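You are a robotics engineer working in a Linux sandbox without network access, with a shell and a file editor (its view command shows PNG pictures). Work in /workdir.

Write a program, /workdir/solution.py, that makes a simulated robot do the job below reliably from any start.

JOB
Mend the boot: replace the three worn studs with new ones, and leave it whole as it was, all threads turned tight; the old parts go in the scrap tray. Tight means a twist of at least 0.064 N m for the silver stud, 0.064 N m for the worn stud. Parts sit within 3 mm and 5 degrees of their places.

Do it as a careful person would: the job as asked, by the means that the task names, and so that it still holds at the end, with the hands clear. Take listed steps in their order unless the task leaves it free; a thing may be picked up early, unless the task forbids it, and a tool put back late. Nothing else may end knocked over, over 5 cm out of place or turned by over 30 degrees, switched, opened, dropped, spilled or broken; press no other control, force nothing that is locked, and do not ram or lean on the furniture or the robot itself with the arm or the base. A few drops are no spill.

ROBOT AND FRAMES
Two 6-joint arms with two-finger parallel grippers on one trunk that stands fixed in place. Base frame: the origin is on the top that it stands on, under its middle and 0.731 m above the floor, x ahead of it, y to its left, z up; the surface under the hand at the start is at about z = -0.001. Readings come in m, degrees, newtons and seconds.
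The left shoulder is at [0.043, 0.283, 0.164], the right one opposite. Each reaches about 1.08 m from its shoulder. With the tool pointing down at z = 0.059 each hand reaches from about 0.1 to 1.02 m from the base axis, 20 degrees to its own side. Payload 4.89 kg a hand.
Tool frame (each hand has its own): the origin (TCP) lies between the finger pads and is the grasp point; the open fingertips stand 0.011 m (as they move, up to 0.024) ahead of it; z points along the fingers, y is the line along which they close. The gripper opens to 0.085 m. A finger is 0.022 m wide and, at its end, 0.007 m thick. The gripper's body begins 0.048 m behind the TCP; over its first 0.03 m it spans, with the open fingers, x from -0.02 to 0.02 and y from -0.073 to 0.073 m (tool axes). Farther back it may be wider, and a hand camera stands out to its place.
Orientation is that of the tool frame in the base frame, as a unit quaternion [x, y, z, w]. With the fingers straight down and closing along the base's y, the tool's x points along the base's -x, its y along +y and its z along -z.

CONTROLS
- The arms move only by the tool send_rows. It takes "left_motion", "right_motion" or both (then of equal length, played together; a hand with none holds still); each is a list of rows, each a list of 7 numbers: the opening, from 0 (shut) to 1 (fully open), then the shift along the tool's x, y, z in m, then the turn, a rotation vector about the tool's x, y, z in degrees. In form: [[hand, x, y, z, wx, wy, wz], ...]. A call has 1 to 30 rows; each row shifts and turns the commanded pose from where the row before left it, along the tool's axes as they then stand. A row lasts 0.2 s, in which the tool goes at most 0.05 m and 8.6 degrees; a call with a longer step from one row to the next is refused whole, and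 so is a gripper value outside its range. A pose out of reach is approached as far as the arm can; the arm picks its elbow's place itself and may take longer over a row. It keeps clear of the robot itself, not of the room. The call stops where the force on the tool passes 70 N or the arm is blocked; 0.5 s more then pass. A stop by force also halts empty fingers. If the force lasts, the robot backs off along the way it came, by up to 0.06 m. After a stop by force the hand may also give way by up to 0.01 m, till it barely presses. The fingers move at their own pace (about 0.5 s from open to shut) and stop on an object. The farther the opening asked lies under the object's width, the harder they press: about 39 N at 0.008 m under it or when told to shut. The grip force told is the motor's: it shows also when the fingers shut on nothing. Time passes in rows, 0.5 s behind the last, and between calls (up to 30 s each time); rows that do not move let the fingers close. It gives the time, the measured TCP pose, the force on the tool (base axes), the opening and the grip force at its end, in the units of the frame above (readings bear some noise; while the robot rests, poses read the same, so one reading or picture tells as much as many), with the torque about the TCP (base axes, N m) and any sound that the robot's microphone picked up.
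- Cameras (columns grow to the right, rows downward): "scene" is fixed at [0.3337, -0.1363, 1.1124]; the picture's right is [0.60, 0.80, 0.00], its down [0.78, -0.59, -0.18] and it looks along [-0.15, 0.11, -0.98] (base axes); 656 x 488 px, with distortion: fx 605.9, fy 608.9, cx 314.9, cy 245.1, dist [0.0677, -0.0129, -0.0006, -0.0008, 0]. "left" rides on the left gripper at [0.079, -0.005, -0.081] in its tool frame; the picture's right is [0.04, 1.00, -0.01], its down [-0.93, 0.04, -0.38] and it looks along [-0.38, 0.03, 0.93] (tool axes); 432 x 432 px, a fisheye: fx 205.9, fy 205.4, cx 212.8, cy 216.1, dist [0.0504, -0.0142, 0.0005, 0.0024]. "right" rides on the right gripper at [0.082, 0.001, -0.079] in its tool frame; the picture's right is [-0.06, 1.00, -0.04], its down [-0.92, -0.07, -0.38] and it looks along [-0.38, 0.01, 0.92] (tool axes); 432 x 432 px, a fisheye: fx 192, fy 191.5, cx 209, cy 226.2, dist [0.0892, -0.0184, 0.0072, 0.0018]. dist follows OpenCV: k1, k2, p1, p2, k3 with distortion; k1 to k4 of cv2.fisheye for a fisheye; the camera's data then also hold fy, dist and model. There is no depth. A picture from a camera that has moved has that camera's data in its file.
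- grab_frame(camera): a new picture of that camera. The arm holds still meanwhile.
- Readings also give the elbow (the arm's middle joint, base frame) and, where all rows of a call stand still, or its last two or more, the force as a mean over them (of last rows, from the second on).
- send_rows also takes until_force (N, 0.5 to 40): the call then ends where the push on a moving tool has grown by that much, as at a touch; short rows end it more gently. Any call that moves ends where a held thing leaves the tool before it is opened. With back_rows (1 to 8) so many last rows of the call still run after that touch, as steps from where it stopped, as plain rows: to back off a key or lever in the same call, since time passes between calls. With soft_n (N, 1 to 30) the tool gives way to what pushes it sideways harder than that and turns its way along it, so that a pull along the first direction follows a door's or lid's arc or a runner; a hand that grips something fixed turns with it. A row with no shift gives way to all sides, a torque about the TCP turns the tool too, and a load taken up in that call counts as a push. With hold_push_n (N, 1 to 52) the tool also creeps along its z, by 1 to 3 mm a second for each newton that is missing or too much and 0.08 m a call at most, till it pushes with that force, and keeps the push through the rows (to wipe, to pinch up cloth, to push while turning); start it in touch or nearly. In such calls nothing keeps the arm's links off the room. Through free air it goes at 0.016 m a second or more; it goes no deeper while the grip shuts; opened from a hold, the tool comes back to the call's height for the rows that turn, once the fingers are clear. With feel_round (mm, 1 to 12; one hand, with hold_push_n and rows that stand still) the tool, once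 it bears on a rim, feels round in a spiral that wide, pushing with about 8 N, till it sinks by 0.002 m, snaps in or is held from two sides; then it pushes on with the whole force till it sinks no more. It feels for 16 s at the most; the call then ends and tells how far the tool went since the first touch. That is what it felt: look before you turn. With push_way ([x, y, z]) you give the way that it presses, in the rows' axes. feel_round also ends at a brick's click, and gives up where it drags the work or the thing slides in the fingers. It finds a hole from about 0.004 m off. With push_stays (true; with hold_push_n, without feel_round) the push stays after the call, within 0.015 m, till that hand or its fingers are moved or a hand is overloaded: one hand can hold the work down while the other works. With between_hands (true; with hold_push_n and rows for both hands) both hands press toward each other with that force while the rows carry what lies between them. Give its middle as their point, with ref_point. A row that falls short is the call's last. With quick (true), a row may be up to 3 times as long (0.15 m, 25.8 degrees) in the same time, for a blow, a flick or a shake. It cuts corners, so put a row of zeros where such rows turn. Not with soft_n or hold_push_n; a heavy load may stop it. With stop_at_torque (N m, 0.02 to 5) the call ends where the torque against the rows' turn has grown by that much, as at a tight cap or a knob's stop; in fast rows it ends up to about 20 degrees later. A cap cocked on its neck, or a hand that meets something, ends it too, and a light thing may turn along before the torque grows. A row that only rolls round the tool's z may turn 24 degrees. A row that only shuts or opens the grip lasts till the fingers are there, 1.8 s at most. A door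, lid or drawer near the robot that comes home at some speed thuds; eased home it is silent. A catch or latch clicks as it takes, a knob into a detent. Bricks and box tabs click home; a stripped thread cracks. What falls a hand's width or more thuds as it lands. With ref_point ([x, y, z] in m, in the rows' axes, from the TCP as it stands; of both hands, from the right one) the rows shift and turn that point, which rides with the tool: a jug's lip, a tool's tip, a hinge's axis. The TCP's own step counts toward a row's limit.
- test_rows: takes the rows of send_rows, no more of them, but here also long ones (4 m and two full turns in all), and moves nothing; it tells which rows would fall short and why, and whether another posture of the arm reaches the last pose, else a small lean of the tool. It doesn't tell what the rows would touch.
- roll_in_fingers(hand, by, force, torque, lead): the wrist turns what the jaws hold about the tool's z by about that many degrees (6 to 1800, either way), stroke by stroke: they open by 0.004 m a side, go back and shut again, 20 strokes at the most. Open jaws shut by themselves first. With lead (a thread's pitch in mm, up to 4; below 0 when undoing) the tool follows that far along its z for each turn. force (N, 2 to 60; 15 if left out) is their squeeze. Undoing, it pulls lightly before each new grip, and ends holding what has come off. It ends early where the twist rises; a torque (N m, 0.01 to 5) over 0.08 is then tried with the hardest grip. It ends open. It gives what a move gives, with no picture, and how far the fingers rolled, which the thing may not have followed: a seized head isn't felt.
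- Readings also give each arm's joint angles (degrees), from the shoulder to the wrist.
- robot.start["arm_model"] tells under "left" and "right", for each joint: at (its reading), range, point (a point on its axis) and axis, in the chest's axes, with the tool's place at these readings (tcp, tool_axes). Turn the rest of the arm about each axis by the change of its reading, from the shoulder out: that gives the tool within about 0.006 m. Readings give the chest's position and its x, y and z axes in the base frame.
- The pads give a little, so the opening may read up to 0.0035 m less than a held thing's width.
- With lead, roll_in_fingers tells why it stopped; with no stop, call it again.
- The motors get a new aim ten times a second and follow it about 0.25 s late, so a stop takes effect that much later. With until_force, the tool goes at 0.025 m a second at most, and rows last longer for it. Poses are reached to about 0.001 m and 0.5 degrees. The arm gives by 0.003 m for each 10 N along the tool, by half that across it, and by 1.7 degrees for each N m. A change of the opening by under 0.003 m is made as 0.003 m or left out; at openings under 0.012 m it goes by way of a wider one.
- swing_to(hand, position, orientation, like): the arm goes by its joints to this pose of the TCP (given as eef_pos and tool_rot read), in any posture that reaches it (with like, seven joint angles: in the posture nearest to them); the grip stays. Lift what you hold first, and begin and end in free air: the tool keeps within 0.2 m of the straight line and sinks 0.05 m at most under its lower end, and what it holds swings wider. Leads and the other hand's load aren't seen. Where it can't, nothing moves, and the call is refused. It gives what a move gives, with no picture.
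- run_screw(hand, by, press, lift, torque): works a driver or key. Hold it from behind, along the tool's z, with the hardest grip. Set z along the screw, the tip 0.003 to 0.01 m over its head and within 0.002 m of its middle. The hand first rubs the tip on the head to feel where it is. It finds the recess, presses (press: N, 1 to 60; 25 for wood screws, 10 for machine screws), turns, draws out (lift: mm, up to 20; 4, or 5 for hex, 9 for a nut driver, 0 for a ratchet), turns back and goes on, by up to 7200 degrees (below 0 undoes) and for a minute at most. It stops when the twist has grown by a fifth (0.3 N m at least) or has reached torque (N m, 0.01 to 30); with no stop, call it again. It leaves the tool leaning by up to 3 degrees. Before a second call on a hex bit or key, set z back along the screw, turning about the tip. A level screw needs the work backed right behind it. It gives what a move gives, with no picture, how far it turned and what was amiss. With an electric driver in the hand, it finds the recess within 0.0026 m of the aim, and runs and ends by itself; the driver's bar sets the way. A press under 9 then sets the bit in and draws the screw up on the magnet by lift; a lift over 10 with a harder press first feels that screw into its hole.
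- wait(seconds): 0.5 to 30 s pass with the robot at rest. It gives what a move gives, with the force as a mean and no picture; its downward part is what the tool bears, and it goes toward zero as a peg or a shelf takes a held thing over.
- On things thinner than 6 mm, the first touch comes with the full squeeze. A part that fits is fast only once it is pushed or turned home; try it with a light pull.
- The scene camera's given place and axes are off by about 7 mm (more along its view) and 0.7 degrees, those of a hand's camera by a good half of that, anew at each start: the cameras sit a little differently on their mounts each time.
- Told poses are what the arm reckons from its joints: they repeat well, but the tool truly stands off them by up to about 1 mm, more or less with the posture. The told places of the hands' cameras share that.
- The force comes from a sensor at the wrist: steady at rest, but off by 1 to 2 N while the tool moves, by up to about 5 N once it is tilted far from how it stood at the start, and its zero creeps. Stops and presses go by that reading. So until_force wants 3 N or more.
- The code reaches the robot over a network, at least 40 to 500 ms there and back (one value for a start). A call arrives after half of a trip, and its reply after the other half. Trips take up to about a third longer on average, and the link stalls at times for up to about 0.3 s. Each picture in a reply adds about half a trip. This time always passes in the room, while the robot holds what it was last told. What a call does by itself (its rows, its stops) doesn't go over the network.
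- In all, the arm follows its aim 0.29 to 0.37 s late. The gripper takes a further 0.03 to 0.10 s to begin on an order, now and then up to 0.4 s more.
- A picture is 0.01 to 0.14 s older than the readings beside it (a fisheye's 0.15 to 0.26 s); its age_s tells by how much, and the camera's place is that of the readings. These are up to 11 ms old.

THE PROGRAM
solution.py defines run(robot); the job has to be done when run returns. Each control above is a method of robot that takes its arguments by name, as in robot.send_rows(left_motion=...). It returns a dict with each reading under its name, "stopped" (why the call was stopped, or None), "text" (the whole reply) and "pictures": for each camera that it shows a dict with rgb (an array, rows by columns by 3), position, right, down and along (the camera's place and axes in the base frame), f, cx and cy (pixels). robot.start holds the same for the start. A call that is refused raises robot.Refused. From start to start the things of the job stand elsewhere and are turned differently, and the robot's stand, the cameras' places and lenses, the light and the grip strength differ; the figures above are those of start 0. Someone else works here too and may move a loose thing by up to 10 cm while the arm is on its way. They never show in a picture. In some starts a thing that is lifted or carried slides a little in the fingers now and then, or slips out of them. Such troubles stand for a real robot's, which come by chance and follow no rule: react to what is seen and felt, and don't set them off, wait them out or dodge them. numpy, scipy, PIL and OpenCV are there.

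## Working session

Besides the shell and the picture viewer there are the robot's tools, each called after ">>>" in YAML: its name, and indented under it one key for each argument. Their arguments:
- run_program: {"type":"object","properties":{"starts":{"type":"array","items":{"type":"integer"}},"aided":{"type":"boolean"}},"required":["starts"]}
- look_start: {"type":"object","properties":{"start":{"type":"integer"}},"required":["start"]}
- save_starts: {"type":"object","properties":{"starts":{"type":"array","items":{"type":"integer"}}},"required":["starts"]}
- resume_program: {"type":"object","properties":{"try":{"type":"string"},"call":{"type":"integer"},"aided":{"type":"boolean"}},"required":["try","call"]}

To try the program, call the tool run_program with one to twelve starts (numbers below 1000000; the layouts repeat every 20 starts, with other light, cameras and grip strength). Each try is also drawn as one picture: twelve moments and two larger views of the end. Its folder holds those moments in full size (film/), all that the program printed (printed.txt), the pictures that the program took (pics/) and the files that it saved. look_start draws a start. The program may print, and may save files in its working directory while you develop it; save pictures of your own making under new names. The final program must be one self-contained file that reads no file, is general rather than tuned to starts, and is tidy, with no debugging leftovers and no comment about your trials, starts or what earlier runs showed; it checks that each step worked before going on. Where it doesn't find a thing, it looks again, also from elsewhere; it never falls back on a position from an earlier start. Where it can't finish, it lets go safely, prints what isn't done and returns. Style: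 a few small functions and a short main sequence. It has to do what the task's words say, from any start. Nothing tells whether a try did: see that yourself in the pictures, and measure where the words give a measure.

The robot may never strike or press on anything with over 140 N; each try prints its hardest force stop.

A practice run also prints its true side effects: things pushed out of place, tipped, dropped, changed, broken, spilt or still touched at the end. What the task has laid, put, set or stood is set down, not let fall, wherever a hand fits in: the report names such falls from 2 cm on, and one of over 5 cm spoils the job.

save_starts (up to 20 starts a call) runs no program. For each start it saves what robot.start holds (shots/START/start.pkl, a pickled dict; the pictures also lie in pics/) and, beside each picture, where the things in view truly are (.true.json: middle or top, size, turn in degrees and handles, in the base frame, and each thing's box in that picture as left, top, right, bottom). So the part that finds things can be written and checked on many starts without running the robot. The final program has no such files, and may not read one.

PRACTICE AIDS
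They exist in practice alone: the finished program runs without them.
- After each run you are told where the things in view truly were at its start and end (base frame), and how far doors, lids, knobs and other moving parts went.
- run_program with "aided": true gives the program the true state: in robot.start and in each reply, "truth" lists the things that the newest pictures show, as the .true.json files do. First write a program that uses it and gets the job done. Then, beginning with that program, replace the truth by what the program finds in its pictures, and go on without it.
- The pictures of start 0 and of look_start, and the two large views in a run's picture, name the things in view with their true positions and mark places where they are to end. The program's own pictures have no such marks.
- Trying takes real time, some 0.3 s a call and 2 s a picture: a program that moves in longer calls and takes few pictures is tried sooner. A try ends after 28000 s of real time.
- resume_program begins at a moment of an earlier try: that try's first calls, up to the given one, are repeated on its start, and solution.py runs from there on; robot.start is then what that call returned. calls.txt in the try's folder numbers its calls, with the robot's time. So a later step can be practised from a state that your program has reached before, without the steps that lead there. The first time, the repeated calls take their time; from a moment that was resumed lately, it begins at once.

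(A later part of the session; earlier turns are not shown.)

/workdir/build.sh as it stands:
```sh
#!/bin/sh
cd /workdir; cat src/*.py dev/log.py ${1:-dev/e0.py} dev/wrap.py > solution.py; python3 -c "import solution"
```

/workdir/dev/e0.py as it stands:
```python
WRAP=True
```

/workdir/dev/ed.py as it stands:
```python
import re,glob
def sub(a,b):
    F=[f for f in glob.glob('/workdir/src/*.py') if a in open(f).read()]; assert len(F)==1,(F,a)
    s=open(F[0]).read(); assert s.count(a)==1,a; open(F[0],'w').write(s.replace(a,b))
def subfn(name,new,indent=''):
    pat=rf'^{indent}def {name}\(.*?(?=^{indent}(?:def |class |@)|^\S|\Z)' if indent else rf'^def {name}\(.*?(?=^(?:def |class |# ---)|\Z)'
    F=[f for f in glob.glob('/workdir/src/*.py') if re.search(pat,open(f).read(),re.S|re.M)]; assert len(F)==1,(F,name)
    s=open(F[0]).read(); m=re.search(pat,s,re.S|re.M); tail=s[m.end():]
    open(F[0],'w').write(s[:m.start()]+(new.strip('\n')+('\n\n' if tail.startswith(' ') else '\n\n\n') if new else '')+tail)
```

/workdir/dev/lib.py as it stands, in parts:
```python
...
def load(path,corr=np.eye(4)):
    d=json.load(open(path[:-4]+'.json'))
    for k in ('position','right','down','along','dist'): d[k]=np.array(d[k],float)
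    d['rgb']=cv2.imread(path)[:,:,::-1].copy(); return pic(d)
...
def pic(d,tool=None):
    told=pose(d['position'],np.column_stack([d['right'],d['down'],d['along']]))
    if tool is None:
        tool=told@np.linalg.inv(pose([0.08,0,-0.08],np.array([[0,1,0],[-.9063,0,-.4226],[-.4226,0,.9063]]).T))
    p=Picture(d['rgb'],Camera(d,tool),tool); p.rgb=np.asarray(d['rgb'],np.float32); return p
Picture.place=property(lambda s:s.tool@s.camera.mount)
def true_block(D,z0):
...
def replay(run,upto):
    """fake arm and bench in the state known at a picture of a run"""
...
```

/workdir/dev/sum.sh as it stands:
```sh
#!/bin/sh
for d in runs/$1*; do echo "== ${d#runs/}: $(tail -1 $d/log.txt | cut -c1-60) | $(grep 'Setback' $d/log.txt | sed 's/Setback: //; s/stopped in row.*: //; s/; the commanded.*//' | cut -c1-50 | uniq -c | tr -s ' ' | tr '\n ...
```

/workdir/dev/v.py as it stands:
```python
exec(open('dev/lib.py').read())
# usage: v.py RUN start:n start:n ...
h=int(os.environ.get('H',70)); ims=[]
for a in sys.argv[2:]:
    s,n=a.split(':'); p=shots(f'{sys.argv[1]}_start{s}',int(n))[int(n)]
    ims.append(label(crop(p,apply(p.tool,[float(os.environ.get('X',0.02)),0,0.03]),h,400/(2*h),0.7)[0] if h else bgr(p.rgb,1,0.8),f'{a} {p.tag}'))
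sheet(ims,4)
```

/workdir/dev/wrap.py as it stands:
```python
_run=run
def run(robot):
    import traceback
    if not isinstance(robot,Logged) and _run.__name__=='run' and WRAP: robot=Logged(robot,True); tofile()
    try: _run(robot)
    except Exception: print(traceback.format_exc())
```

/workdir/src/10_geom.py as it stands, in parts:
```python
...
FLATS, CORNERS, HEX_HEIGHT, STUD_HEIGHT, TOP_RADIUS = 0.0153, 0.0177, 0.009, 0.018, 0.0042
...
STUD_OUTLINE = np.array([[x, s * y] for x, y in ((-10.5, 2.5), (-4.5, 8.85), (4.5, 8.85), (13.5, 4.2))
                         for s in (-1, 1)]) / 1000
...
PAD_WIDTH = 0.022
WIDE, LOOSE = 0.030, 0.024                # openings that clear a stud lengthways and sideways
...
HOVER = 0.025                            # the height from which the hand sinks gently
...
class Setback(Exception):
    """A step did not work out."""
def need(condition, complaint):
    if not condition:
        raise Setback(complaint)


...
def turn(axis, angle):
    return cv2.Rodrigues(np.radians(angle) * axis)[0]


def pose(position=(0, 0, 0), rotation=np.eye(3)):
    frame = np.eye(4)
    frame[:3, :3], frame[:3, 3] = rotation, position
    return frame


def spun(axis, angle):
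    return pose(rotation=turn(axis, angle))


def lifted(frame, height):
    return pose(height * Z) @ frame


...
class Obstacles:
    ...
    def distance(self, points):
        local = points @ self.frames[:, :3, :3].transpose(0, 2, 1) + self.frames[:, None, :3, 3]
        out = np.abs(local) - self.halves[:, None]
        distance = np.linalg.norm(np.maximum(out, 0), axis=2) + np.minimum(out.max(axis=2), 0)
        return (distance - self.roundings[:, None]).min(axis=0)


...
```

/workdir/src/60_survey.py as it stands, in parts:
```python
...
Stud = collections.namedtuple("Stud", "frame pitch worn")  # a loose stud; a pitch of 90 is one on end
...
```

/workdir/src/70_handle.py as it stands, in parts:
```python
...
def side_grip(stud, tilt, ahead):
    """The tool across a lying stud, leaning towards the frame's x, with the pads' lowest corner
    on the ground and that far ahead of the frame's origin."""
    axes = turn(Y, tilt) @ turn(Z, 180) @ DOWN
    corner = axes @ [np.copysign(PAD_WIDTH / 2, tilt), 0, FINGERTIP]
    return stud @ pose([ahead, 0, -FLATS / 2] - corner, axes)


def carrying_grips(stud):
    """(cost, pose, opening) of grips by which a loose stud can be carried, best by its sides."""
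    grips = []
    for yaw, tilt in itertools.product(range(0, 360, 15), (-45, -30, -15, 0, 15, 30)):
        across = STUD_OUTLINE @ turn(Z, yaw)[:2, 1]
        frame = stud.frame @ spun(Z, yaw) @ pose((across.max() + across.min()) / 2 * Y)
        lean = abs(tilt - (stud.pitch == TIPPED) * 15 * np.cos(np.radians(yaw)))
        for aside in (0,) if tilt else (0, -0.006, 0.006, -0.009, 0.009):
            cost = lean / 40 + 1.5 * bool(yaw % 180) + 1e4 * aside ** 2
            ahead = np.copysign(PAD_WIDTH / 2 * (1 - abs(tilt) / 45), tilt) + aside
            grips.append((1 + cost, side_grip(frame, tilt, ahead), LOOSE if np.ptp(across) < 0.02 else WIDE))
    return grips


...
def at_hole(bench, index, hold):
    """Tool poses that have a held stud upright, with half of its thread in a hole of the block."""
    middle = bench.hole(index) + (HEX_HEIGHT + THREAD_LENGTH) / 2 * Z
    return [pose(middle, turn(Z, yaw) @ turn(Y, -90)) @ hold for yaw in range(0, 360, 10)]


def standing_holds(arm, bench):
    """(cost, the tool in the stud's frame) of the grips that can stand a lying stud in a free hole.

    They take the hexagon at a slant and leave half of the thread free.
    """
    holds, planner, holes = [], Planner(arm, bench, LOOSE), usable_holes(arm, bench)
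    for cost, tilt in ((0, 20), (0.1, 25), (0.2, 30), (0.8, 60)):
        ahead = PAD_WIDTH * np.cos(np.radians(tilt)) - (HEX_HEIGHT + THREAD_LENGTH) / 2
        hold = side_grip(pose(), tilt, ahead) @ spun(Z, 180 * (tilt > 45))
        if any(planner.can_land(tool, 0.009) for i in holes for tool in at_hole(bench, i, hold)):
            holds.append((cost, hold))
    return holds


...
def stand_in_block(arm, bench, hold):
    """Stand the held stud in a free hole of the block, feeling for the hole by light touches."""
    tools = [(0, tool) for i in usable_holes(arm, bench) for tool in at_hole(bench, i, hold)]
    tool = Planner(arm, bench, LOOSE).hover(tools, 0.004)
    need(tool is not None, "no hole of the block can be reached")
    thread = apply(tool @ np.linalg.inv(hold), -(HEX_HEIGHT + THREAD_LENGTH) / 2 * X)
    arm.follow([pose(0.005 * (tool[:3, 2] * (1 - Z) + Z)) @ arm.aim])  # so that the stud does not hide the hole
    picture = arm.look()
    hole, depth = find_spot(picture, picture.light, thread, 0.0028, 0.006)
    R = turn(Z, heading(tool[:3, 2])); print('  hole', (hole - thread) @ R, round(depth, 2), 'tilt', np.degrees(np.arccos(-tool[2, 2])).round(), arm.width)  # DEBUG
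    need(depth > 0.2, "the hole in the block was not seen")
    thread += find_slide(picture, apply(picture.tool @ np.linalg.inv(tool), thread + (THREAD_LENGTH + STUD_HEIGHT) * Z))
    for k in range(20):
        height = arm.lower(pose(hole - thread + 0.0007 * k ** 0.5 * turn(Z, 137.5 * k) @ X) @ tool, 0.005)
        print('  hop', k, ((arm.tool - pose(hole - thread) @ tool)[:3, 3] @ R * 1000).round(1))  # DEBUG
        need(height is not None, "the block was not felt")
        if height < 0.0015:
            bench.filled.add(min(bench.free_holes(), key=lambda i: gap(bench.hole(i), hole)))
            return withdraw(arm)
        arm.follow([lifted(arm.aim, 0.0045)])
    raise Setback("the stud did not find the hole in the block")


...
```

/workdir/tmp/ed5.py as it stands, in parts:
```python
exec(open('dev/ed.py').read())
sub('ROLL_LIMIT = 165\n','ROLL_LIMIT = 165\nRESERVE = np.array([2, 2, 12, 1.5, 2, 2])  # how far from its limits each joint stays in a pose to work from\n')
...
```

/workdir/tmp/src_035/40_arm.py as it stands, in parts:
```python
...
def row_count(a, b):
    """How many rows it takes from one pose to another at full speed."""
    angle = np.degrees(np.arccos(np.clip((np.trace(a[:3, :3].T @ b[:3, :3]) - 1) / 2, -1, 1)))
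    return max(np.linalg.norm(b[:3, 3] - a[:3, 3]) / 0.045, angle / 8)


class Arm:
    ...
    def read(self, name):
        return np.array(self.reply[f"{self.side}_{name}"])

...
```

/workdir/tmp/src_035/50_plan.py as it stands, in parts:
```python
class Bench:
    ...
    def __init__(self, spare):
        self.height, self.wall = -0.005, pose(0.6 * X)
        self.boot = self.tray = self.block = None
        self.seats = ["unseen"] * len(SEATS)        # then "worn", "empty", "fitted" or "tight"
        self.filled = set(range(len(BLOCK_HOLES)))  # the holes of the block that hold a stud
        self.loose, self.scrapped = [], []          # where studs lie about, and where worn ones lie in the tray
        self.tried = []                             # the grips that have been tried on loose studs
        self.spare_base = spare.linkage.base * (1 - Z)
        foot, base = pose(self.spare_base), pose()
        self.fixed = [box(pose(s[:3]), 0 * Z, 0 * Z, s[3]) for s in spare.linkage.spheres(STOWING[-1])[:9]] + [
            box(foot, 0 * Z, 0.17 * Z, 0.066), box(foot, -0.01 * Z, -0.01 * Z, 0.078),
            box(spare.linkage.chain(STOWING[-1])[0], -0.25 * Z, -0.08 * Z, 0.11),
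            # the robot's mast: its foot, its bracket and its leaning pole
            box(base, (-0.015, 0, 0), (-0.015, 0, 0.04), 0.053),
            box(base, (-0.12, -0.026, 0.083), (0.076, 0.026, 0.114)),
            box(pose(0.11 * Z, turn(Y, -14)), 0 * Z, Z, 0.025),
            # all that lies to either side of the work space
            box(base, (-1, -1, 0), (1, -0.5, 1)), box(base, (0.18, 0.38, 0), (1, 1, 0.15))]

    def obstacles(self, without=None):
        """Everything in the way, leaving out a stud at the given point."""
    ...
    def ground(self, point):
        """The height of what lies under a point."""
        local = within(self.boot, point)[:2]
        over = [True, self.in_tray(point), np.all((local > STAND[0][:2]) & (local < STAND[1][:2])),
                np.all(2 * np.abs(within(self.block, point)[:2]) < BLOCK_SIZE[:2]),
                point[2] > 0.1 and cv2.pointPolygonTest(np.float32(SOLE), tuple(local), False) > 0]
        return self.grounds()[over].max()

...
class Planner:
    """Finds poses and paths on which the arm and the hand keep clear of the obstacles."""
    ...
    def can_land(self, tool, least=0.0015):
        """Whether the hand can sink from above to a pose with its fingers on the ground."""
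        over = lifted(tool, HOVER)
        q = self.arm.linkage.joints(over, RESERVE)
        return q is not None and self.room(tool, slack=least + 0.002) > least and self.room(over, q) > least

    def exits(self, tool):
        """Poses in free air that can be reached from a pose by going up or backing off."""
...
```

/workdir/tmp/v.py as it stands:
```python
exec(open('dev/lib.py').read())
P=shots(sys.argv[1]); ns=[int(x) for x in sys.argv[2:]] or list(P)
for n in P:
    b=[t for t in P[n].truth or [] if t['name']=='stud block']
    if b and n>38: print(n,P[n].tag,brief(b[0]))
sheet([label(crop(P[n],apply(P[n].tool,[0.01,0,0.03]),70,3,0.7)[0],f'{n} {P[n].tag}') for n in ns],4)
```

```bash
cd /workdir && cat > tmp/e.py <<'E'
exec(open('dev/ed.py').read())
sub('''        if any(planner.can_land(tool, 0.009) for i in holes for tool in at_hole(bench, i, hold)):
            holds.append((cost, hold))
    return holds
''','''        if any(planner.can_land(tool, 0.009) and planner.exits(lifted(tool, HOVER))
               for i in holes for tool in at_hole(bench, i, hold)):
            holds.append((cost, hold))
    return [(cost, hold) for cost, hold in holds if all(row_count(hold, bad) > 0.3 for bad in bench.awkward)] or holds
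''')
sub('''    need(tool is not None, "no hole of the block can be reached")
''','''    if tool is None:
        bench.awkward.append(hold)
        raise Setback("no hole of the block can be reached")
''')
sub('''        self.spare_base =''','''        self.awkward = []                           # the holds with which the block could not be reached
        self.spare_base =''')
E
python3 tmp/e.py; cat > tmp/f3.py <<'E'
exec(open('dev/lib.py').read())
a,b,p=replay('035_start33',400); rng=np.random.default_rng(0); b.filled=set()
P={o:Planner(a,b,o) for o in (LOOSE,WIDE)}; O=b.obstacles()
for x in np.arange(-0.12,0.66,0.03):
    row=''
    for y in np.arange(0.36,-0.5,-0.03):
        pt=np.array([x,y,b.height+FLATS/2])
        if O.distance((pt+0.003*Z)[None])[0]<0.009: row+='# '; continue
        st=Stud(pose(pt,turn(Z,rng.uniform(0,360))),0,False)
        row+='. ' if any(P[o].can_land(t) and P[o].exits(lifted(t,HOVER)) for c,t,o in sorted(carrying_grips(st),key=first)) else 'X '
    print('%5.2f'%x,row)
E
python3 tmp/f3.py; H=0 python3 dev/v.py 035 $(grep 'picture examine' runs/035_start33/log.txt | tail -2 | awk '{printf "33:%s ", substr($1,2)}'); python3 - <<'E'
import cv2,glob,numpy as np
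a=cv2.imread('/workdir/tmp/a.png')[:,:864]; f=sorted(glob.glob('/workdir/runs/035_start33/film/*')); print(f[-3:]); b=cv2.imread(f[-3]); b=cv2.resize(b,None,fx=432/b.shape[0],fy=432/b.shape[0]); cv2.imwrite('/workdir/tmp/a.png',np.hstack([a,b]))
E
```

```text
-0.12 . . . . . . . . . . . . . . . . . . . . . . . X X X X X X 
-0.09 . . . . . . . . . . . X X X . . . . . . . . . X X X X X X 
-0.06 . . . . . . . . . . X # # # X . . . . . . . . X X X X X X 
-0.03 . . . . . . . . . . # # # # # . . . . . . . . . X X X X X 
 0.00 X . . . . . . . . . # # # # # . . . . . . . . . # # # # # 
 0.03 X X . . . . . . . . X # # # . . . . . . . . . X # # # # # 
 0.06 X X . . . . . . . . . . . . . . . . . . . . . X # # # # # 
 0.09 X X . . . . . . . . . . . . . . . . . . . . . X # # # # # 
 0.12 X . . . . . . . . . . . . . . . . . . . . . . . # # # # # 
 0.15 X . . . . . . . . . . . . . . . . . . . . . . . . . X X X 
 0.18 X . . . . . . . . . . . . . . . . # # # # . . . . . . . X 
 0.21 X . . . . . . . . . . . X . . . # # # # # # . . . . . . . 
 0.24 X . . . . X X X # # # # # # . . # # # X X . . . . . . . . 
 0.27 X . . . . X # # # # # # # # X X . X # # X . . . . . . . . 
 0.30 . . . . . X # # # # # # # # X X . X . . . # . . . . . . . 
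 0.33 X . . . . . # # # # # # # # X . . # . . . # . . . . . . . 
 0.36 . . . . . . # # # # # # # # . . . # # # . . . . . . . . . 
 0.39 X . . . . . . . . . . . . . . . . . . . . . . . . . . . . 
 0.42 . . . . . . . . . . . . . . . . . . . . . . . . . . . . . 
 0.45 X . . . . . . . . . . . . . . . . . . . . . . . . . . . . 
 0.48 . . . . . . . . . . . . . . . . . . . . . . . . . . . . . 
 0.51 X . . . . . . . . . . . . . . . . . . . . . . . . . . . . 
 0.54 . . . . . . . . . . . . . . . . . . . . . . . . . . . . . 
 0.57 X . . . . . . . . . . . . . . . . . . . . . . . . . . . . 
 0.60 X . . . . . . . . . . . . . . . . . . . . . . . . . . . X 
 0.63 X . . . . . . . . . . . . . . . . . . . . . . . . . . X X 
 0.66 X . . . . . . . . . . . . . . . . . . . X X # # # # # # # 
['/workdir/runs/035_start33/film/09_1319s.png', '/workdir/runs/035_start33/film/10_1622s.png', '/workdir/runs/035_start33/film/11_1928s.png']
```

View /workdir/tmp/a.png

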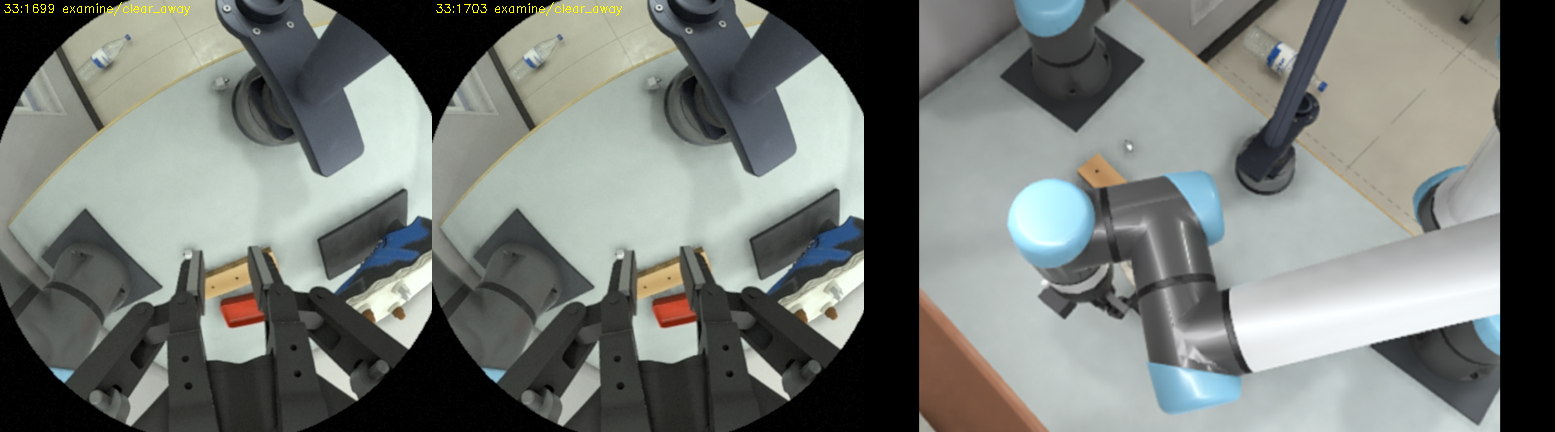

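```bash
cd /workdir && cat > tmp/f4.py <<'E'
exec(open('dev/lib.py').read())
a,b,p=replay('035_start33',400); rng=np.random.default_rng(0); b.filled=set()
P={o:Planner(a,b,o) for o in (LOOSE,WIDE,0)}; O=b.obstacles()
def more(stud):
    grips=[]
    for yaw, tilt in itertools.product(range(0, 360, 15), (-65,-55, 45, 55,65)):
        across = STUD_OUTLINE @ turn(Z, yaw)[:2, 1]
        frame = stud.frame @ spun(Z, yaw) @ pose((across.max() + across.min()) / 2 * Y)
        ahead = np.sign(tilt)*PAD_WIDTH / 2 * max(1 - abs(tilt) / 45,-0.1)
        grips.append((1, side_grip(frame, tilt, ahead), LOOSE if np.ptp(across) < 0.02 else WIDE))
    return grips
def drags(stud):
    return [(1,side_grip(lifted(stud.frame,FLATS)@spun(Z,yaw)@spun(X,lean),tilt,0),0) for yaw in range(0,360,15) for tilt in (-60,-40,-20,20,40,60) for lean in (0,-25,25)]
ok=lambda G:any(P[o].can_land(t) and P[o].exits(lifted(t,HOVER)) for c,t,o in sorted(G,key=first))
st=Stud(pose([-0.06,-0.043,b.height+FLATS/2]),0,False); print(ok(more(st)),ok(drags(st)))
for x in np.arange(-0.12,0.37,0.02):
    row=''
    for y in np.arange(0.24,-0.5,-0.02):
        pt=np.array([x,y,b.height+FLATS/2]); pt[2]=b.ground(pt)+FLATS/2
        if O.distance((pt+0.003*Z)[None])[0]<0.008: row+='# '; continue
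        st=Stud(pose(pt,turn(Z,rng.uniform(0,360))),0,False)
        row+='. ' if ok(carrying_grips(st)) else 'm ' if ok(more(st)) else 'd ' if ok(drags(st)) else 'X '
    print('%5.2f'%x,row)
E
python3 tmp/f4.py
```

```text
False False
-0.12 . . . . . . . . . . . . . . . . . . . . . . . . . . . . X X X X X X X X X 
-0.10 . . . . . . . . . . . . m m . . . . . . . . . . . . . . . X X X X X X X X 
-0.08 . . . . . . . . . m m m m X d . . . . . . . . . . . . . . X X X X X X X X 
-0.06 . . . . . . . . . m # # # # # . . . . . . . . . . . . . . d X X X X X X X 
-0.04 . . . . . . . . . X # # # # # d . . . . . . . . . . . . . X X X X X X X X 
-0.02 . . . . . . . . . # # # # # # # . . . . . . . . . . . . . . X X # # # X X 
 0.00 . . . . . . . . . X # # # # # d . . . . . . . . . . . . . X X # # # # # # 
 0.02 . . . . . . . . d X # # # # # . . . . . . . . . . . . . . X # # # # # # # 
 0.04 . . . . . . . . . d X # # # m . . . . . . . . . . . . . . # # # # # # # # 
 0.06 . . . . . . . . . . . . . . . . . . . . . . . . . . . . . # # # # # # # # 
 0.08 . . . . . . . . . . . . . . . . . . . . . . . . . . . . . # # # # # # # # 
 0.10 . . . . . . . . . . . . . . . . . . . . . . . . . . . . . d # # # # # # # 
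 0.12 . . . . . . . . . . . . . . . . . . . . . . . . . . . . . . d # # # # # X 
 0.14 . . . . . . . . . . . . . . . . . . . . . . . . . . . . . . . . # # # d X 
 0.16 . . . . . . . . . . . . . . . . . . . . . . . . . . . . . . . . . . . . d 
 0.18 . . . . . . . . . . . . . . . . . . . # # # . . . # . . . . . . . . . . d 
 0.20 . . . . . . . . . . . . . . . . . d . . . . . . . # . . . . . . . . . . . 
 0.22 . . . . . . . . . d d d d . . . . d . . . . . . . . . . . . . . . . . . . 
 0.24 . . d d d d # # # # X X X X m . . . . # # # . d d . . . . . . . . . . . . 
 0.26 . . # d X X X # # # # X X X X m m . d . . . # # # # . . . . . . . . . . . 
 0.28 . . # # # # # # # # # X X X X d m . . # # # . . d # . . . . . . . . . . . 
 0.30 . . # # # # # # # # # X X X X X m . . # d . . . . # . . . . . . . . . . . 
 0.32 . . X # # # # # # # # X X X X m m . . # . . . . . d # . . . . . . . . . . 
 0.34 . . d # # # # # # # # X X X # . . . . # . . . . # # # . . . . . . . . . . 
 0.36 . . d . m m m . . . # # # # . . . . . . # # # # . . . . . . . . . . . . . 
```

```bash
cd /workdir && cat > tmp/e.py <<'E'
exec(open('dev/ed.py').read())
sub("itertools.product(range(0, 360, 15), (-45, -30, -15, 0, 15, 30))","itertools.product(range(0, 360, 15), (-65, -55, -45, -30, -15, 0, 15, 30, 45, 55, 65))")
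sub("ahead = np.copysign(PAD_WIDTH / 2 * (1 - abs(tilt) / 45), tilt) + aside","ahead = np.copysign(PAD_WIDTH / 2, tilt) * max(1 - abs(tilt) / 45, -0.2) + aside")
E
python3 tmp/e.py; python3 - <<'E'
import json,numpy as np,glob
for l in (0,1,2,3,16):
    for s in (l,l+40,l+60,l+80):
        T={}
        for f in glob.glob(f'/workdir/shots/{s}/pics/*.true.json'):
            d=json.load(open(f)); d=d if isinstance(d,list) else d.get('things',d)
            for t in d:
                if t['name'] in('silver stud','stud block','rugby boot') and 'centre' in t and t['centre'][2]<0.12: T[tuple(np.round(t['centre'][:2],2).tolist())]=(t['name'][:3],t['yaw'])
        print(s,sorted(T.items(),key=lambda k:k[1]))
E
./build.sh
```

```text
0 [((0.29, 0.07), ('rug', -87.0)), ((0.16, -0.24), ('sil', -74.0)), ((0.25, -0.19), ('sil', -38.0)), ((0.15, -0.12), ('sil', -16.0))]
40 [((0.29, 0.07), ('rug', -87.0)), ((0.16, -0.24), ('sil', -74.0)), ((0.15, -0.12), ('sil', -16.0)), ((0.25, -0.19), ('stu', -102.0))]
60 [((0.29, 0.07), ('rug', -87.0)), ((0.16, -0.24), ('sil', -74.0)), ((0.25, -0.19), ('sil', -38.0)), ((0.15, -0.12), ('sil', -16.0))]
80 [((0.29, 0.07), ('rug', -87.0)), ((0.16, -0.24), ('sil', -74.0)), ((0.25, -0.19), ('sil', -38.0)), ((0.15, -0.12), ('sil', -16.0))]
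1 [((0.26, 0.0), ('rug', -91.0)), ((0.18, -0.34), ('sil', -174.0)), ((0.21, -0.25), ('sil', 114.0)), ((0.13, -0.22), ('sil', 175.0))]
41 [((0.26, 0.0), ('rug', -91.0)), ((0.18, -0.34), ('sil', -174.0)), ((0.21, -0.25), ('sil', 114.0)), ((0.13, -0.22), ('sil', 175.0))]
61 [((0.26, 0.0), ('rug', -91.0)), ((0.18, -0.34), ('sil', -174.0)), ((0.21, -0.25), ('sil', 114.0)), ((0.13, -0.22), ('sil', 175.0))]
81 [((0.26, 0.0), ('rug', -91.0)), ((0.18, -0.34), ('sil', -174.0)), ((0.21, -0.25), ('sil', 114.0)), ((0.13, -0.22), ('sil', 175.0))]
2 [((0.25, 0.07), ('rug', -91.0)), ((0.2, -0.21), ('sil', -155.0)), ((0.26, -0.28), ('sil', 9.0)), ((0.14, -0.18), ('sil', 25.0))]
42 [((0.25, 0.07), ('rug', -91.0)), ((0.2, -0.21), ('sil', -155.0)), ((0.26, -0.28), ('sil', 9.0)), ((0.14, -0.18), ('sil', 25.0))]
62 [((0.25, 0.07), ('rug', -91.0)), ((0.2, -0.21), ('sil', -155.0)), ((0.26, -0.28), ('sil', 9.0)), ((0.14, -0.18), ('sil', 25.0))]
82 [((0.25, 0.07), ('rug', -91.0)), ((0.2, -0.21), ('sil', -155.0)), ((0.26, -0.28), ('sil', 9.0)), ((0.14, -0.18), ('sil', 25.0))]
3 [((0.24, 0.03), ('rug', -97.0)), ((0.14, -0.21), ('sil', -168.0)), ((0.19, -0.26), ('sil', 23.0)), ((0.1, -0.07), ('sil', 41.0))]
43 [((0.24, 0.03), ('rug', -97.0)), ((0.14, -0.21), ('sil', -168.0)), ((0.19, -0.26), ('sil', 23.0)), ((0.1, -0.07), ('sil', 41.0))]
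63 [((0.24, 0.03), ('rug', -97.0)), ((0.14, -0.21), ('sil', -168.0)), ((0.19, -0.26), ('sil', 23.0)), ((0.1, -0.07), ('sil', 41.0))]
83 [((0.24, 0.03), ('rug', -97.0)), ((0.14, -0.21), ('sil', -168.0)), ((0.19, -0.26), ('sil', 23.0)), ((0.1, -0.07), ('sil', 41.0))]
16 [((0.29, -0.08), ('rug', -94.0)), ((0.4, -0.13), ('sil', -113.0)), ((0.25, -0.35), ('sil', 27.0)), ((0.17, -0.12), ('sil', 180.0))]
56 [((0.29, -0.08), ('rug', -94.0)), ((0.4, -0.13), ('sil', -113.0)), ((0.25, -0.35), ('sil', 27.0)), ((0.17, -0.12), ('sil', 180.0))]
76 [((0.29, -0.08), ('rug', -94.0)), ((0.4, -0.13), ('sil', -113.0)), ((0.25, -0.35), ('sil', 27.0)), ((0.17, -0.12), ('sil', 180.0))]
96 [((0.29, -0.08), ('rug', -94.0)), ((0.4, -0.13), ('sil', -113.0)), ((0.25, -0.35), ('sil', 27.0)), ((0.17, -0.12), ('sil', 180.0))]
```

>>> run_program:
  starts: [34,39,58,70,93,50,48,59,60,42,53,89]
  aided: true

```text
start 34: the program ran to its end; ended at 1090 s after 600 calls; force stops 0; side effects: none; picture: runs/039_start34/film.png
truly, at the start (base frame, m): silver stud middle [0.38, 0.001, -0.002], turned -61.0 degrees; silver stud middle [0.269, 0.229, 0.143], turned -81.0 degrees; silver stud middle [0.24, 0.096, 0.143], turned -81.0 degrees; silver stud middle [0.218, -0.186, 0.014], turned 173.0 degrees; silver stud middle [0.132, 0.046, -0.002], turned 42.0 degrees; silver stud middle [0.297, 0.045, 0.143], turned -81.0 degrees; worn stud middle [0.229, 0.222, 0.143], turned -81.0 degrees; worn stud middle [0.297, 0.105, 0.143], turned -81.0 degrees; worn stud middle [0.252, 0.038, 0.143], turned -81.0 degrees; scrap tray top [0.341, -0.16, -0.006], turned -116.0 degrees; rugby boot middle [0.264, 0.129, 0.064], turned -81.0 degrees; scrap tray middle [0.341, -0.16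, 0.001], turned -116.0 degrees
truly, at the end (base frame, m): silver stud middle [0.296, 0.104, 0.143], turned 40.0 degrees; silver stud middle [0.238, 0.095, 0.143], turned -82.0 degrees; silver stud middle [0.228, 0.221, 0.143], turned -119.0 degrees; silver stud middle [0.25, 0.036, 0.143], turned 30.0 degrees; silver stud middle [0.296, 0.043, 0.143], turned -82.0 degrees; worn stud middle [0.332, -0.178, 0.006], turned 89.0 degrees; scrap tray top [0.341, -0.16, -0.006], turned -116.0 degrees; rugby boot middle [0.263, 0.127, 0.064], turned -82.0 degrees; scrap tray middle [0.341, -0.16, 0.001], turned -116.0 degrees; stud block middle [0.218, -0.187, -0.001], turned -78.0 degrees

start 39: the program ran to its end; ended at 1056 s after 564 calls; force stops 0; side effects: none; picture: runs/039_start39/film.png
truly, at the start (base frame, m): silver stud middle [0.247, -0.3, 0.004], turned -16.0 degrees; silver stud middle [0.291, 0.173, 0.149], turned -87.0 degrees; silver stud middle [0.248, 0.044, 0.149], turned -87.0 degrees; silver stud middle [0.268, -0.191, 0.02], turned -34.0 degrees; silver stud middle [0.144, -0.201, 0.004], turned 144.0 degrees; silver stud middle [0.301, -0.013, 0.149], turned -87.0 degrees; worn stud middle [0.25, 0.17, 0.149], turned -87.0 degrees; worn stud middle [0.306, 0.047, 0.149], turned -87.0 degrees; worn stud middle [0.255, -0.016, 0.149], turned -87.0 degrees; scrap tray top [0.369, -0.156, 0.0], turned -64.0 degrees; rugby boot middle [0.276, 0.074, 0.07], turned -87.0 degrees; scrap tray middle [0.369, -0.156, 0.007], turned -64.0 degrees; stud block middle [0.268, -0.191, 0.005], turned -76.0 degrees
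truly, at the end (base frame, m): silver stud middle [0.305, 0.047, 0.149], turned 40.0 degrees; silver stud middle [0.29, 0.172, 0.149], turned -87.0 degrees; silver stud middle [0.247, 0.044, 0.149], turned -87.0 degrees; silver stud middle [0.249, 0.17, 0.149], turned 49.0 degrees; silver stud middle [0.253, -0.016, 0.149], turned -150.0 degrees; silver stud middle [0.299, -0.014, 0.149], turned -87.0 degrees; worn stud middle [0.358, -0.139, 0.012], turned 90.0 degrees; worn stud middle [0.376, -0.175, 0.012], turned 149.0 degrees; worn stud middle [0.392, -0.167, 0.012], turned 59.0 degrees; scrap tray top [0.369, -0.156, 0.0], turned -64.0 degrees; rugby boot middle [0.275, 0.074, 0.07], turned -87.0 degrees; scrap tray middle [0.369, -0.156, 0.007], turned -64.0 degrees; stud block middle [0.268, -0.191, 0.005], turned -76.0 degrees

start 58: the program ran to its end; ended at 1226 s after 593 calls; force stops 0; side effects: none; picture: runs/039_start58/film.png
truly, at the start (base frame, m): silver stud middle [0.204, -0.312, 0.0], turned 155.0 degrees; silver stud middle [0.308, 0.192, 0.145], turned -98.0 degrees; silver stud middle [0.241, 0.074, 0.145], turned -98.0 degrees; silver stud middle [0.186, -0.158, 0.016], turned -171.0 degrees; silver stud middle [0.133, 0.029, 0.0], turned 178.0 degrees; silver stud middle [0.281, 0.008, 0.145], turned -98.0 degrees; worn stud middle [0.268, 0.198, 0.145], turned -98.0 degrees; worn stud middle [0.299, 0.066, 0.145], turned -98.0 degrees; worn stud middle [0.236, 0.014, 0.145], turned -98.0 degrees; scrap tray top [0.326, -0.139, -0.004], turned -103.0 degrees; scrap tray middle [0.326, -0.139, 0.003], turned -103.0 degrees
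truly, at the end (base frame, m): silver stud middle [0.266, 0.198, 0.145], turned -129.0 degrees; worn stud middle [0.33, -0.121, 0.008], turned 90.0 degrees; worn stud middle [0.32, -0.16, 0.008], turned 90.0 degrees; worn stud middle [0.316, -0.18, 0.008], turned 119.0 degrees; scrap tray top [0.327, -0.139, -0.004], turned -103.0 degrees; rugby boot middle [0.273, 0.098, 0.066], turned -98.0 degrees; scrap tray middle [0.327, -0.139, 0.003], turned -103.0 degrees; stud block middle [0.186, -0.158, 0.001], turned -61.0 degrees

start 70: the program ran to its end; ended at 1342 s after 760 calls; force stops 0; side effects: none; picture: runs/039_start70/film.png
truly, at the start (base frame, m): silver stud middle [0.085, -0.153, 0.005], turned -149.0 degrees; silver stud middle [0.203, 0.116, 0.151], turned -86.0 degrees; silver stud middle [0.163, -0.013, 0.151], turned -86.0 degrees; silver stud middle [0.141, -0.26, 0.021], turned 48.0 degrees; silver stud middle [0.084, -0.113, 0.005], turned 71.0 degrees; silver stud middle [0.216, -0.069, 0.151], turned -86.0 degrees; worn stud middle [0.162, 0.113, 0.151], turned -86.0 degrees; worn stud middle [0.221, -0.009, 0.151], turned -86.0 degrees; worn stud middle [0.17, -0.073, 0.151], turned -86.0 degrees; scrap tray top [0.272, -0.252, 0.001], turned -85.0 degrees; scrap tray middle [0.272, -0.252, 0.008], turned -85.0 degrees
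truly, at the end (base frame, m): silver stud middle [0.17, -0.074, 0.151], turned 72.0 degrees; silver stud middle [0.162, -0.015, 0.151], turned -86.0 degrees; silver stud middle [0.22, -0.01, 0.151], turned 79.0 degrees; silver stud middle [0.216, -0.071, 0.151], turned -86.0 degrees; worn stud middle [0.271, -0.232, 0.013], turned 120.0 degrees; worn stud middle [0.272, -0.273, 0.013], turned 119.0 degrees; worn stud middle [0.271, -0.253, 0.013], turned 119.0 degrees; scrap tray top [0.272, -0.252, 0.001], turned -85.0 degrees; rugby boot middle [0.189, 0.015, 0.071], turned -86.0 degrees; scrap tray middle [0.272, -0.252, 0.008], turned -85.0 degrees

start 93: the program ran to its end; ended at 1215 s after 652 calls; force stops 0; side effects: none; picture: runs/039_start93/film.png
truly, at the start (base frame, m): silver stud middle [0.157, 0.048, 0.002], turned -126.0 degrees; silver stud middle [0.33, 0.146, 0.147], turned -96.0 degrees; silver stud middle [0.268, 0.025, 0.147], turned -96.0 degrees; silver stud middle [0.207, -0.185, 0.018], turned -161.0 degrees; silver stud middle [0.123, -0.226, 0.002], turned 65.0 degrees; silver stud middle [0.311, -0.04, 0.147], turned -96.0 degrees; worn stud middle [0.289, 0.15, 0.147], turned -96.0 degrees; worn stud middle [0.326, 0.019, 0.147], turned -96.0 degrees; worn stud middle [0.265, -0.035, 0.147], turned -96.0 degrees; scrap tray top [0.314, -0.206, -0.002], turned -109.0 degrees; rugby boot middle [0.3, 0.05, 0.068], turned -96.0 degrees
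truly, at the end (base frame, m): silver stud middle [0.325, 0.02, 0.147], turned 31.0 degrees; silver stud middle [0.329, 0.146, 0.147], turned -95.0 degrees; silver stud middle [0.267, 0.026, 0.147], turned -95.0 degrees; silver stud middle [0.288, 0.15, 0.147], turned -70.0 degrees; silver stud middle [0.264, -0.035, 0.147], turned -96.0 degrees; silver stud middle [0.31, -0.039, 0.147], turned -95.0 degrees; worn stud middle [0.32, -0.189, 0.01], turned 60.0 degrees; worn stud middle [0.306, -0.225, 0.01], turned 89.0 degrees; worn stud middle [0.312, -0.207, 0.01], turned 90.0 degrees; scrap tray top [0.314, -0.207, -0.002], turned -109.0 degrees; rugby boot middle [0.299, 0.051, 0.068], turned -95.0 degrees; scrap tray middle [0.314, -0.207, 0.005], turned -109.0 degrees; stud block middle [0.207, -0.185, 0.003], turned -98.0 degrees

start 50: the program ran to its end; ended at 1249 s after 575 calls; force stops 0; side effects: none; picture: runs/039_start50/film.png
truly, at the start (base frame, m): silver stud middle [0.085, -0.153, 0.005], turned -149.0 degrees; silver stud middle [0.203, 0.116, 0.151], turned -86.0 degrees; silver stud middle [0.163, -0.013, 0.151], turned -86.0 degrees; silver stud middle [0.141, -0.26, 0.021], turned 48.0 degrees; silver stud middle [0.084, -0.113, 0.005], turned 71.0 degrees; silver stud middle [0.216, -0.069, 0.151], turned -86.0 degrees; worn stud middle [0.162, 0.113, 0.151], turned -86.0 degrees; worn stud middle [0.221, -0.009, 0.151], turned -86.0 degrees; worn stud middle [0.17, -0.073, 0.151], turned -86.0 degrees; scrap tray top [0.272, -0.252, 0.001], turned -85.0 degrees; rugby boot middle [0.19, 0.017, 0.071], turned -86.0 degrees
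truly, at the end (base frame, m): silver stud middle [0.171, -0.073, 0.151], turned -172.0 degrees; silver stud middle [0.204, 0.116, 0.151], turned -86.0 degrees; silver stud middle [0.164, -0.013, 0.151], turned -86.0 degrees; silver stud middle [0.163, 0.113, 0.151], turned 90.0 degrees; silver stud middle [0.222, -0.009, 0.151], turned 19.0 degrees; silver stud middle [0.217, -0.07, 0.151], turned -86.0 degrees; worn stud middle [0.267, -0.233, 0.013], turned 119.0 degrees; worn stud middle [0.272, -0.273, 0.013], turned 119.0 degrees; worn stud middle [0.287, -0.232, 0.013], turned 29.0 degrees; scrap tray top [0.272, -0.252, 0.001], turned -85.0 degrees; rugby boot middle [0.191, 0.017, 0.071], turned -86.0 degrees; scrap tray middle [0.272, -0.252, 0.008], turned -85.0 degrees

start 48: the program ran to its end; ended at 1163 s after 597 calls; force stops 0; side effects: none; picture: runs/039_start48/film.png
truly, at the start (base frame, m): silver stud middle [0.127, -0.061, 0.005], turned 106.0 degrees; silver stud middle [0.257, 0.145, 0.151], turned -88.0 degrees; silver stud middle [0.211, 0.017, 0.151], turned -88.0 degrees; silver stud middle [0.202, -0.2, 0.022], turned -109.0 degrees; silver stud middle [0.184, -0.296, 0.005], turned 34.0 degrees; silver stud middle [0.262, -0.041, 0.151], turned -88.0 degrees; worn stud middle [0.216, 0.144, 0.151], turned -88.0 degrees; worn stud middle [0.269, 0.019, 0.151], turned -88.0 degrees; worn stud middle [0.216, -0.043, 0.151], turned -88.0 degrees; scrap tray top [0.313, -0.222, 0.002], turned -83.0 degrees; rugby boot middle [0.239, 0.046, 0.071], turned -88.0 degrees
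truly, at the end (base frame, m): silver stud middle [0.27, 0.019, 0.151], turned 30.0 degrees; silver stud middle [0.258, 0.145, 0.151], turned -89.0 degrees; silver stud middle [0.212, 0.018, 0.151], turned -89.0 degrees; silver stud middle [0.217, 0.144, 0.151], turned -97.0 degrees; silver stud middle [0.216, -0.042, 0.151], turned 21.0 degrees; silver stud middle [0.262, -0.041, 0.151], turned -89.0 degrees; worn stud middle [0.31, -0.203, 0.014], turned 120.0 degrees; worn stud middle [0.314, -0.243, 0.014], turned 120.0 degrees; worn stud middle [0.308, -0.183, 0.014], turned 120.0 degrees; scrap tray top [0.313, -0.223, 0.002], turned -83.0 degrees; rugby boot middle [0.24, 0.047, 0.071], turned -89.0 degrees; scrap tray middle [0.313, -0.223, 0.009], turned -83.0 degrees; stud block middle [0.201, -0.2, 0.007], turned -94.0 degrees

start 59: the program ran to its end; ended at 1146 s after 587 calls; force stops 0; side effects: none; picture: runs/039_start59/film.png
truly, at the start (base frame, m): silver stud middle [0.247, -0.3, 0.004], turned -16.0 degrees; silver stud middle [0.291, 0.173, 0.149], turned -87.0 degrees; silver stud middle [0.248, 0.044, 0.149], turned -87.0 degrees; silver stud middle [0.268, -0.191, 0.02], turned -34.0 degrees; silver stud middle [0.144, -0.201, 0.004], turned 144.0 degrees; silver stud middle [0.301, -0.013, 0.149], turned -87.0 degrees; worn stud middle [0.25, 0.17, 0.149], turned -87.0 degrees; worn stud middle [0.306, 0.047, 0.149], turned -87.0 degrees; worn stud middle [0.255, -0.016, 0.149], turned -87.0 degrees; scrap tray top [0.369, -0.156, 0.0], turned -64.0 degrees; rugby boot middle [0.276, 0.074, 0.07], turned -87.0 degrees; scrap tray middle [0.369, -0.156, 0.007], turned -64.0 degrees
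truly, at the end (base frame, m): silver stud middle [0.305, 0.047, 0.149], turned 40.0 degrees; silver stud middle [0.29, 0.172, 0.149], turned -87.0 degrees; silver stud middle [0.248, 0.044, 0.149], turned -87.0 degrees; silver stud middle [0.249, 0.17, 0.149], turned 50.0 degrees; silver stud middle [0.254, -0.016, 0.149], turned 29.0 degrees; silver stud middle [0.3, -0.014, 0.149], turned -87.0 degrees; worn stud middle [0.359, -0.14, 0.012], turned 30.0 degrees; worn stud middle [0.377, -0.175, 0.012], turned 149.0 degrees; worn stud middle [0.393, -0.167, 0.012], turned 60.0 degrees; scrap tray top [0.369, -0.156, 0.0], turned -64.0 degrees; rugby boot middle [0.275, 0.073, 0.07], turned -87.0 degrees; scrap tray middle [0.369, -0.156, 0.007], turned -64.0 degrees; stud block middle [0.268, -0.191, 0.005], turned -76.0 degrees

start 60: the program ran to its end; ended at 1333 s after 638 calls; force stops 0; side effects: none; picture: runs/039_start60/film.png
truly, at the start (base frame, m): silver stud middle [0.16, -0.243, 0.006], turned -74.0 degrees; silver stud middle [0.302, 0.173, 0.152], turned -87.0 degrees; silver stud middle [0.258, 0.045, 0.152], turned -87.0 degrees; silver stud middle [0.248, -0.186, 0.023], turned -38.0 degrees; silver stud middle [0.154, -0.125, 0.006], turned -16.0 degrees; silver stud middle [0.31, -0.013, 0.152], turned -87.0 degrees; worn stud middle [0.261, 0.171, 0.152], turned -87.0 degrees; worn stud middle [0.316, 0.047, 0.152], turned -87.0 degrees; worn stud middle [0.264, -0.015, 0.152], turned -87.0 degrees; scrap tray top [0.386, -0.136, 0.003], turned -119.0 degrees; rugby boot middle [0.286, 0.074, 0.072], turned -87.0 degrees; scrap tray middle [0.386, -0.136, 0.01], turned -119.0 degrees
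truly, at the end (base frame, m): silver stud middle [0.315, 0.047, 0.152], turned 39.0 degrees; silver stud middle [0.257, 0.045, 0.152], turned -87.0 degrees; silver stud middle [0.263, -0.015, 0.152], turned 15.0 degrees; silver stud middle [0.308, -0.013, 0.152], turned -87.0 degrees; worn stud middle [0.396, -0.119, 0.015], turned 90.0 degrees; worn stud middle [0.376, -0.155, 0.015], turned 90.0 degrees; worn stud middle [0.406, -0.103, 0.015], turned 89.0 degrees; scrap tray top [0.386, -0.136, 0.003], turned -119.0 degrees; rugby boot middle [0.284, 0.074, 0.072], turned -87.0 degrees; scrap tray middle [0.386, -0.136, 0.01], turned -119.0 degrees; stud block middle [0.247, -0.186, 0.008], turned -103.0 degrees

start 42: the program ran to its end; ended at 1188 s after 610 calls; force stops 0; side effects: none; picture: runs/039_start42/film.png
truly, at the start (base frame, m): silver stud middle [0.137, -0.179, 0.006], turned 25.0 degrees; silver stud middle [0.272, 0.164, 0.152], turned -91.0 degrees; silver stud middle [0.221, 0.038, 0.152], turned -91.0 degrees; silver stud middle [0.196, -0.208, 0.023], turned -155.0 degrees; silver stud middle [0.257, -0.276, 0.006], turned 9.0 degrees; silver stud middle [0.27, -0.022, 0.152], turned -91.0 degrees; worn stud middle [0.231, 0.164, 0.152], turned -91.0 degrees; worn stud middle [0.279, 0.037, 0.152], turned -91.0 degrees; worn stud middle [0.224, -0.022, 0.152], turned -91.0 degrees; scrap tray top [0.302, -0.155, 0.003], turned -85.0 degrees; rugby boot middle [0.251, 0.066, 0.072], turned -91.0 degrees; scrap tray middle [0.302, -0.155, 0.01], turned -85.0 degrees
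truly, at the end (base frame, m): silver stud middle [0.279, 0.037, 0.152], turned 30.0 degrees; silver stud middle [0.272, 0.163, 0.152], turned -91.0 degrees; silver stud middle [0.221, 0.038, 0.152], turned -91.0 degrees; silver stud middle [0.231, 0.164, 0.152], turned -81.0 degrees; silver stud middle [0.223, -0.022, 0.152], turned 20.0 degrees; silver stud middle [0.269, -0.023, 0.152], turned -91.0 degrees; worn stud middle [0.301, -0.174, 0.015], turned 60.0 degrees; worn stud middle [0.298, -0.136, 0.015], turned 30.0 degrees; worn stud middle [0.321, -0.174, 0.015], turned 29.0 degrees; scrap tray top [0.302, -0.155, 0.003], turned -85.0 degrees; rugby boot middle [0.25, 0.066, 0.072], turned -91.0 degrees; scrap tray middle [0.302, -0.155, 0.01], turned -85.0 degrees; stud block middle [0.197, -0.209, 0.008], turned -89.0 degrees

start 53: the program ran to its end; ended at 1078 s after 585 calls; force stops 0; side effects: none; picture: runs/039_start53/film.png
truly, at the start (base frame, m): silver stud middle [0.157, 0.048, 0.002], turned -126.0 degrees; silver stud middle [0.33, 0.146, 0.147], turned -96.0 degrees; silver stud middle [0.268, 0.025, 0.147], turned -96.0 degrees; silver stud middle [0.207, -0.185, 0.018], turned -161.0 degrees; silver stud middle [0.123, -0.226, 0.002], turned 65.0 degrees; silver stud middle [0.311, -0.039, 0.147], turned -96.0 degrees; worn stud middle [0.289, 0.15, 0.147], turned -96.0 degrees; worn stud middle [0.326, 0.019, 0.147], turned -96.0 degrees; worn stud middle [0.265, -0.035, 0.147], turned -96.0 degrees; scrap tray top [0.314, -0.206, -0.002], turned -109.0 degrees
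truly, at the end (base frame, m): silver stud middle [0.325, 0.019, 0.147], turned -89.0 degrees; silver stud middle [0.329, 0.145, 0.147], turned -96.0 degrees; silver stud middle [0.267, 0.024, 0.147], turned -96.0 degrees; silver stud middle [0.288, 0.149, 0.147], turned -70.0 degrees; silver stud middle [0.265, -0.036, 0.147], turned -100.0 degrees; silver stud middle [0.31, -0.04, 0.147], turned -96.0 degrees; worn stud middle [0.311, -0.207, 0.01], turned 60.0 degrees; worn stud middle [0.326, -0.168, 0.01], turned 89.0 degrees; worn stud middle [0.3, -0.245, 0.01], turned 90.0 degrees; scrap tray top [0.314, -0.206, -0.002], turned -109.0 degrees; rugby boot middle [0.299, 0.05, 0.068], turned -96.0 degrees; scrap tray middle [0.314, -0.206, 0.005], turned -109.0 degrees; stud block middle [0.207, -0.185, 0.003], turned -98.0 degrees

start 89: the program ran to its end; ended at 1136 s after 651 calls; force stops 0; side effects: none; picture: runs/039_start89/film.png
truly, at the start (base frame, m): silver stud middle [0.229, -0.339, 0.007], turned 83.0 degrees; silver stud middle [0.35, 0.138, 0.153], turned -93.0 degrees; silver stud middle [0.293, 0.015, 0.153], turned -93.0 degrees; silver stud middle [0.261, -0.217, 0.023], turned -85.0 degrees; silver stud middle [0.183, -0.177, 0.007], turned -147.0 degrees; silver stud middle [0.339, -0.048, 0.153], turned -93.0 degrees; worn stud middle [0.309, 0.141, 0.153], turned -93.0 degrees; worn stud middle [0.351, 0.012, 0.153], turned -93.0 degrees; worn stud middle [0.293, -0.045, 0.153], turned -93.0 degrees; scrap tray top [0.364, -0.271, 0.003], turned -98.0 degrees; rugby boot middle [0.324, 0.042, 0.073], turned -93.0 degrees; scrap tray middle [0.364, -0.271, 0.01], turned -98.0 degrees
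truly, at the end (base frame, m): silver stud middle [0.293, -0.045, 0.153], turned -89.0 degrees; silver stud middle [0.293, 0.015, 0.153], turned -93.0 degrees; silver stud middle [0.351, 0.012, 0.153], turned 39.0 degrees; silver stud middle [0.339, -0.047, 0.153], turned -93.0 degrees; worn stud middle [0.365, -0.252, 0.015], turned 119.0 degrees; worn stud middle [0.36, -0.292, 0.015], turned 120.0 degrees; worn stud middle [0.357, -0.312, 0.015], turned 119.0 degrees; scrap tray top [0.365, -0.271, 0.003], turned -98.0 degrees; rugby boot middle [0.324, 0.042, 0.073], turned -93.0 degrees; stud block middle [0.261, -0.218, 0.008], turned -101.0 degrees; scrap tray middle [0.365, -0.271, 0.01], turned -98.0 degrees
```

```bash
cd /workdir && sh dev/sum.sh 039; cat > dev/st.sh <<'E'
for d in runs/$1*; do echo "${d#runs/} mouth $(grep '  mouth' $d/log.txt | awk '{printf "%.1f ", $2*1000}') set $(grep '  set down' $d/log.txt | awk '{printf "%.1f ", $3*1000}') tilts $(grep '  hole' $d/log.txt | sed 's/.*tilt//' | awk '{printf "%d/%.1f ", 90-$1, $2*1000}') hops $(grep -c '  hop' $d/log.txt) tight $(grep '  tight' $d/log.txt | awk '{printf "%s ", $2}')"; done
E
sh dev/st.sh 039
```

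```text
== 039_start34: The boot is mended. |  0
== 039_start39: The boot is mended. |  0
== 039_start42: The boot is mended. |  0
== 039_start48: The boot is mended. |  0
== 039_start50: The boot is mended. |  0
== 039_start53: The boot is mended. |  0
== 039_start58: The boot is mended. |  0
== 039_start59: The boot is mended. |  0
== 039_start60: The boot is mended. |  1 the held thing left the tool; 0
== 039_start70: The boot is mended. |  1 the stud was missed; 1 the thread did not take; 0
== 039_start89: The boot is mended. |  0
== 039_start93: The boot is mended. |  1 the stud was missed; 0
039_start34 mouth -0.7 -0.1 0.7  set -2.1 -0.7 -0.5  tilts 20/17.2 20/17.7  hops 3 tight -0.08 -0.09 -0.09 
039_start39 mouth -1.1 -0.3 -1.1  set -1.5 -1.5 -1.6  tilts 25/17.5 25/17.5  hops 2 tight -0.1 -0.08 -0.08 
039_start42 mouth 0.4 -1.4 0.1  set -1.3 -2.5 -1.4  tilts 20/17.6 20/17.6  hops 28 tight -0.11 -0.11 -0.09 
039_start48 mouth -0.1 -1.6 -1.2  set -0.6 1.8 -1.7  tilts 25/17.8 30/17.8  hops 2 tight -0.14 -0.09 -0.08 
039_start50 mouth -0.8 -1.0 -1.1  set -1.1 -0.8 -1.3  tilts 25/17.7 30/17.7  hops 2 tight -0.08 -0.1 -0.11 
039_start53 mouth 2.2 -0.4 2.6  set 1.3 -1.7 -1.1  tilts 25/17.7 25/15.1  hops 2 tight -0.08 -0.11 -0.11 
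039_start58 mouth -1.0 -0.6 -1.1  set -1.8 -1.8 -1.5  tilts 20/17.5 20/17.5  hops 7 tight -0.1 -0.09 -0.08 
039_start59 mouth -0.8 -0.7 -0.7  set -0.5 -0.9 -0.7  tilts 20/17.6 20/17.6  hops 2 tight -0.08 -0.08 -0.08 
039_start60 mouth -1.0 1.5 -1.0  set -2.4 -2.8 -0.1  tilts 20/17.6 20/17.6  hops 7 tight -0.08 -0.08 -0.12 
039_start70 mouth 0.4 -0.9 1.0 -0.4  set -1.4 -1.8 -1.5  tilts 25/17.7 30/17.7 30/17.7  hops 6 tight -0.49 -0.1 -0.09 
039_start89 mouth 0.4 -0.5 -0.4  set -1.2 -1.6 -1.6  tilts 25/17.5 25/17.5  hops 2 tight -0.13 -0.08 -0.08 
039_start93 mouth -0.3 1.1 -1.2  set -1.9 -1.7 -2.2  tilts 25/17.5 30/17.5  hops 2 tight -0.08 -0.1 -0.09 
```

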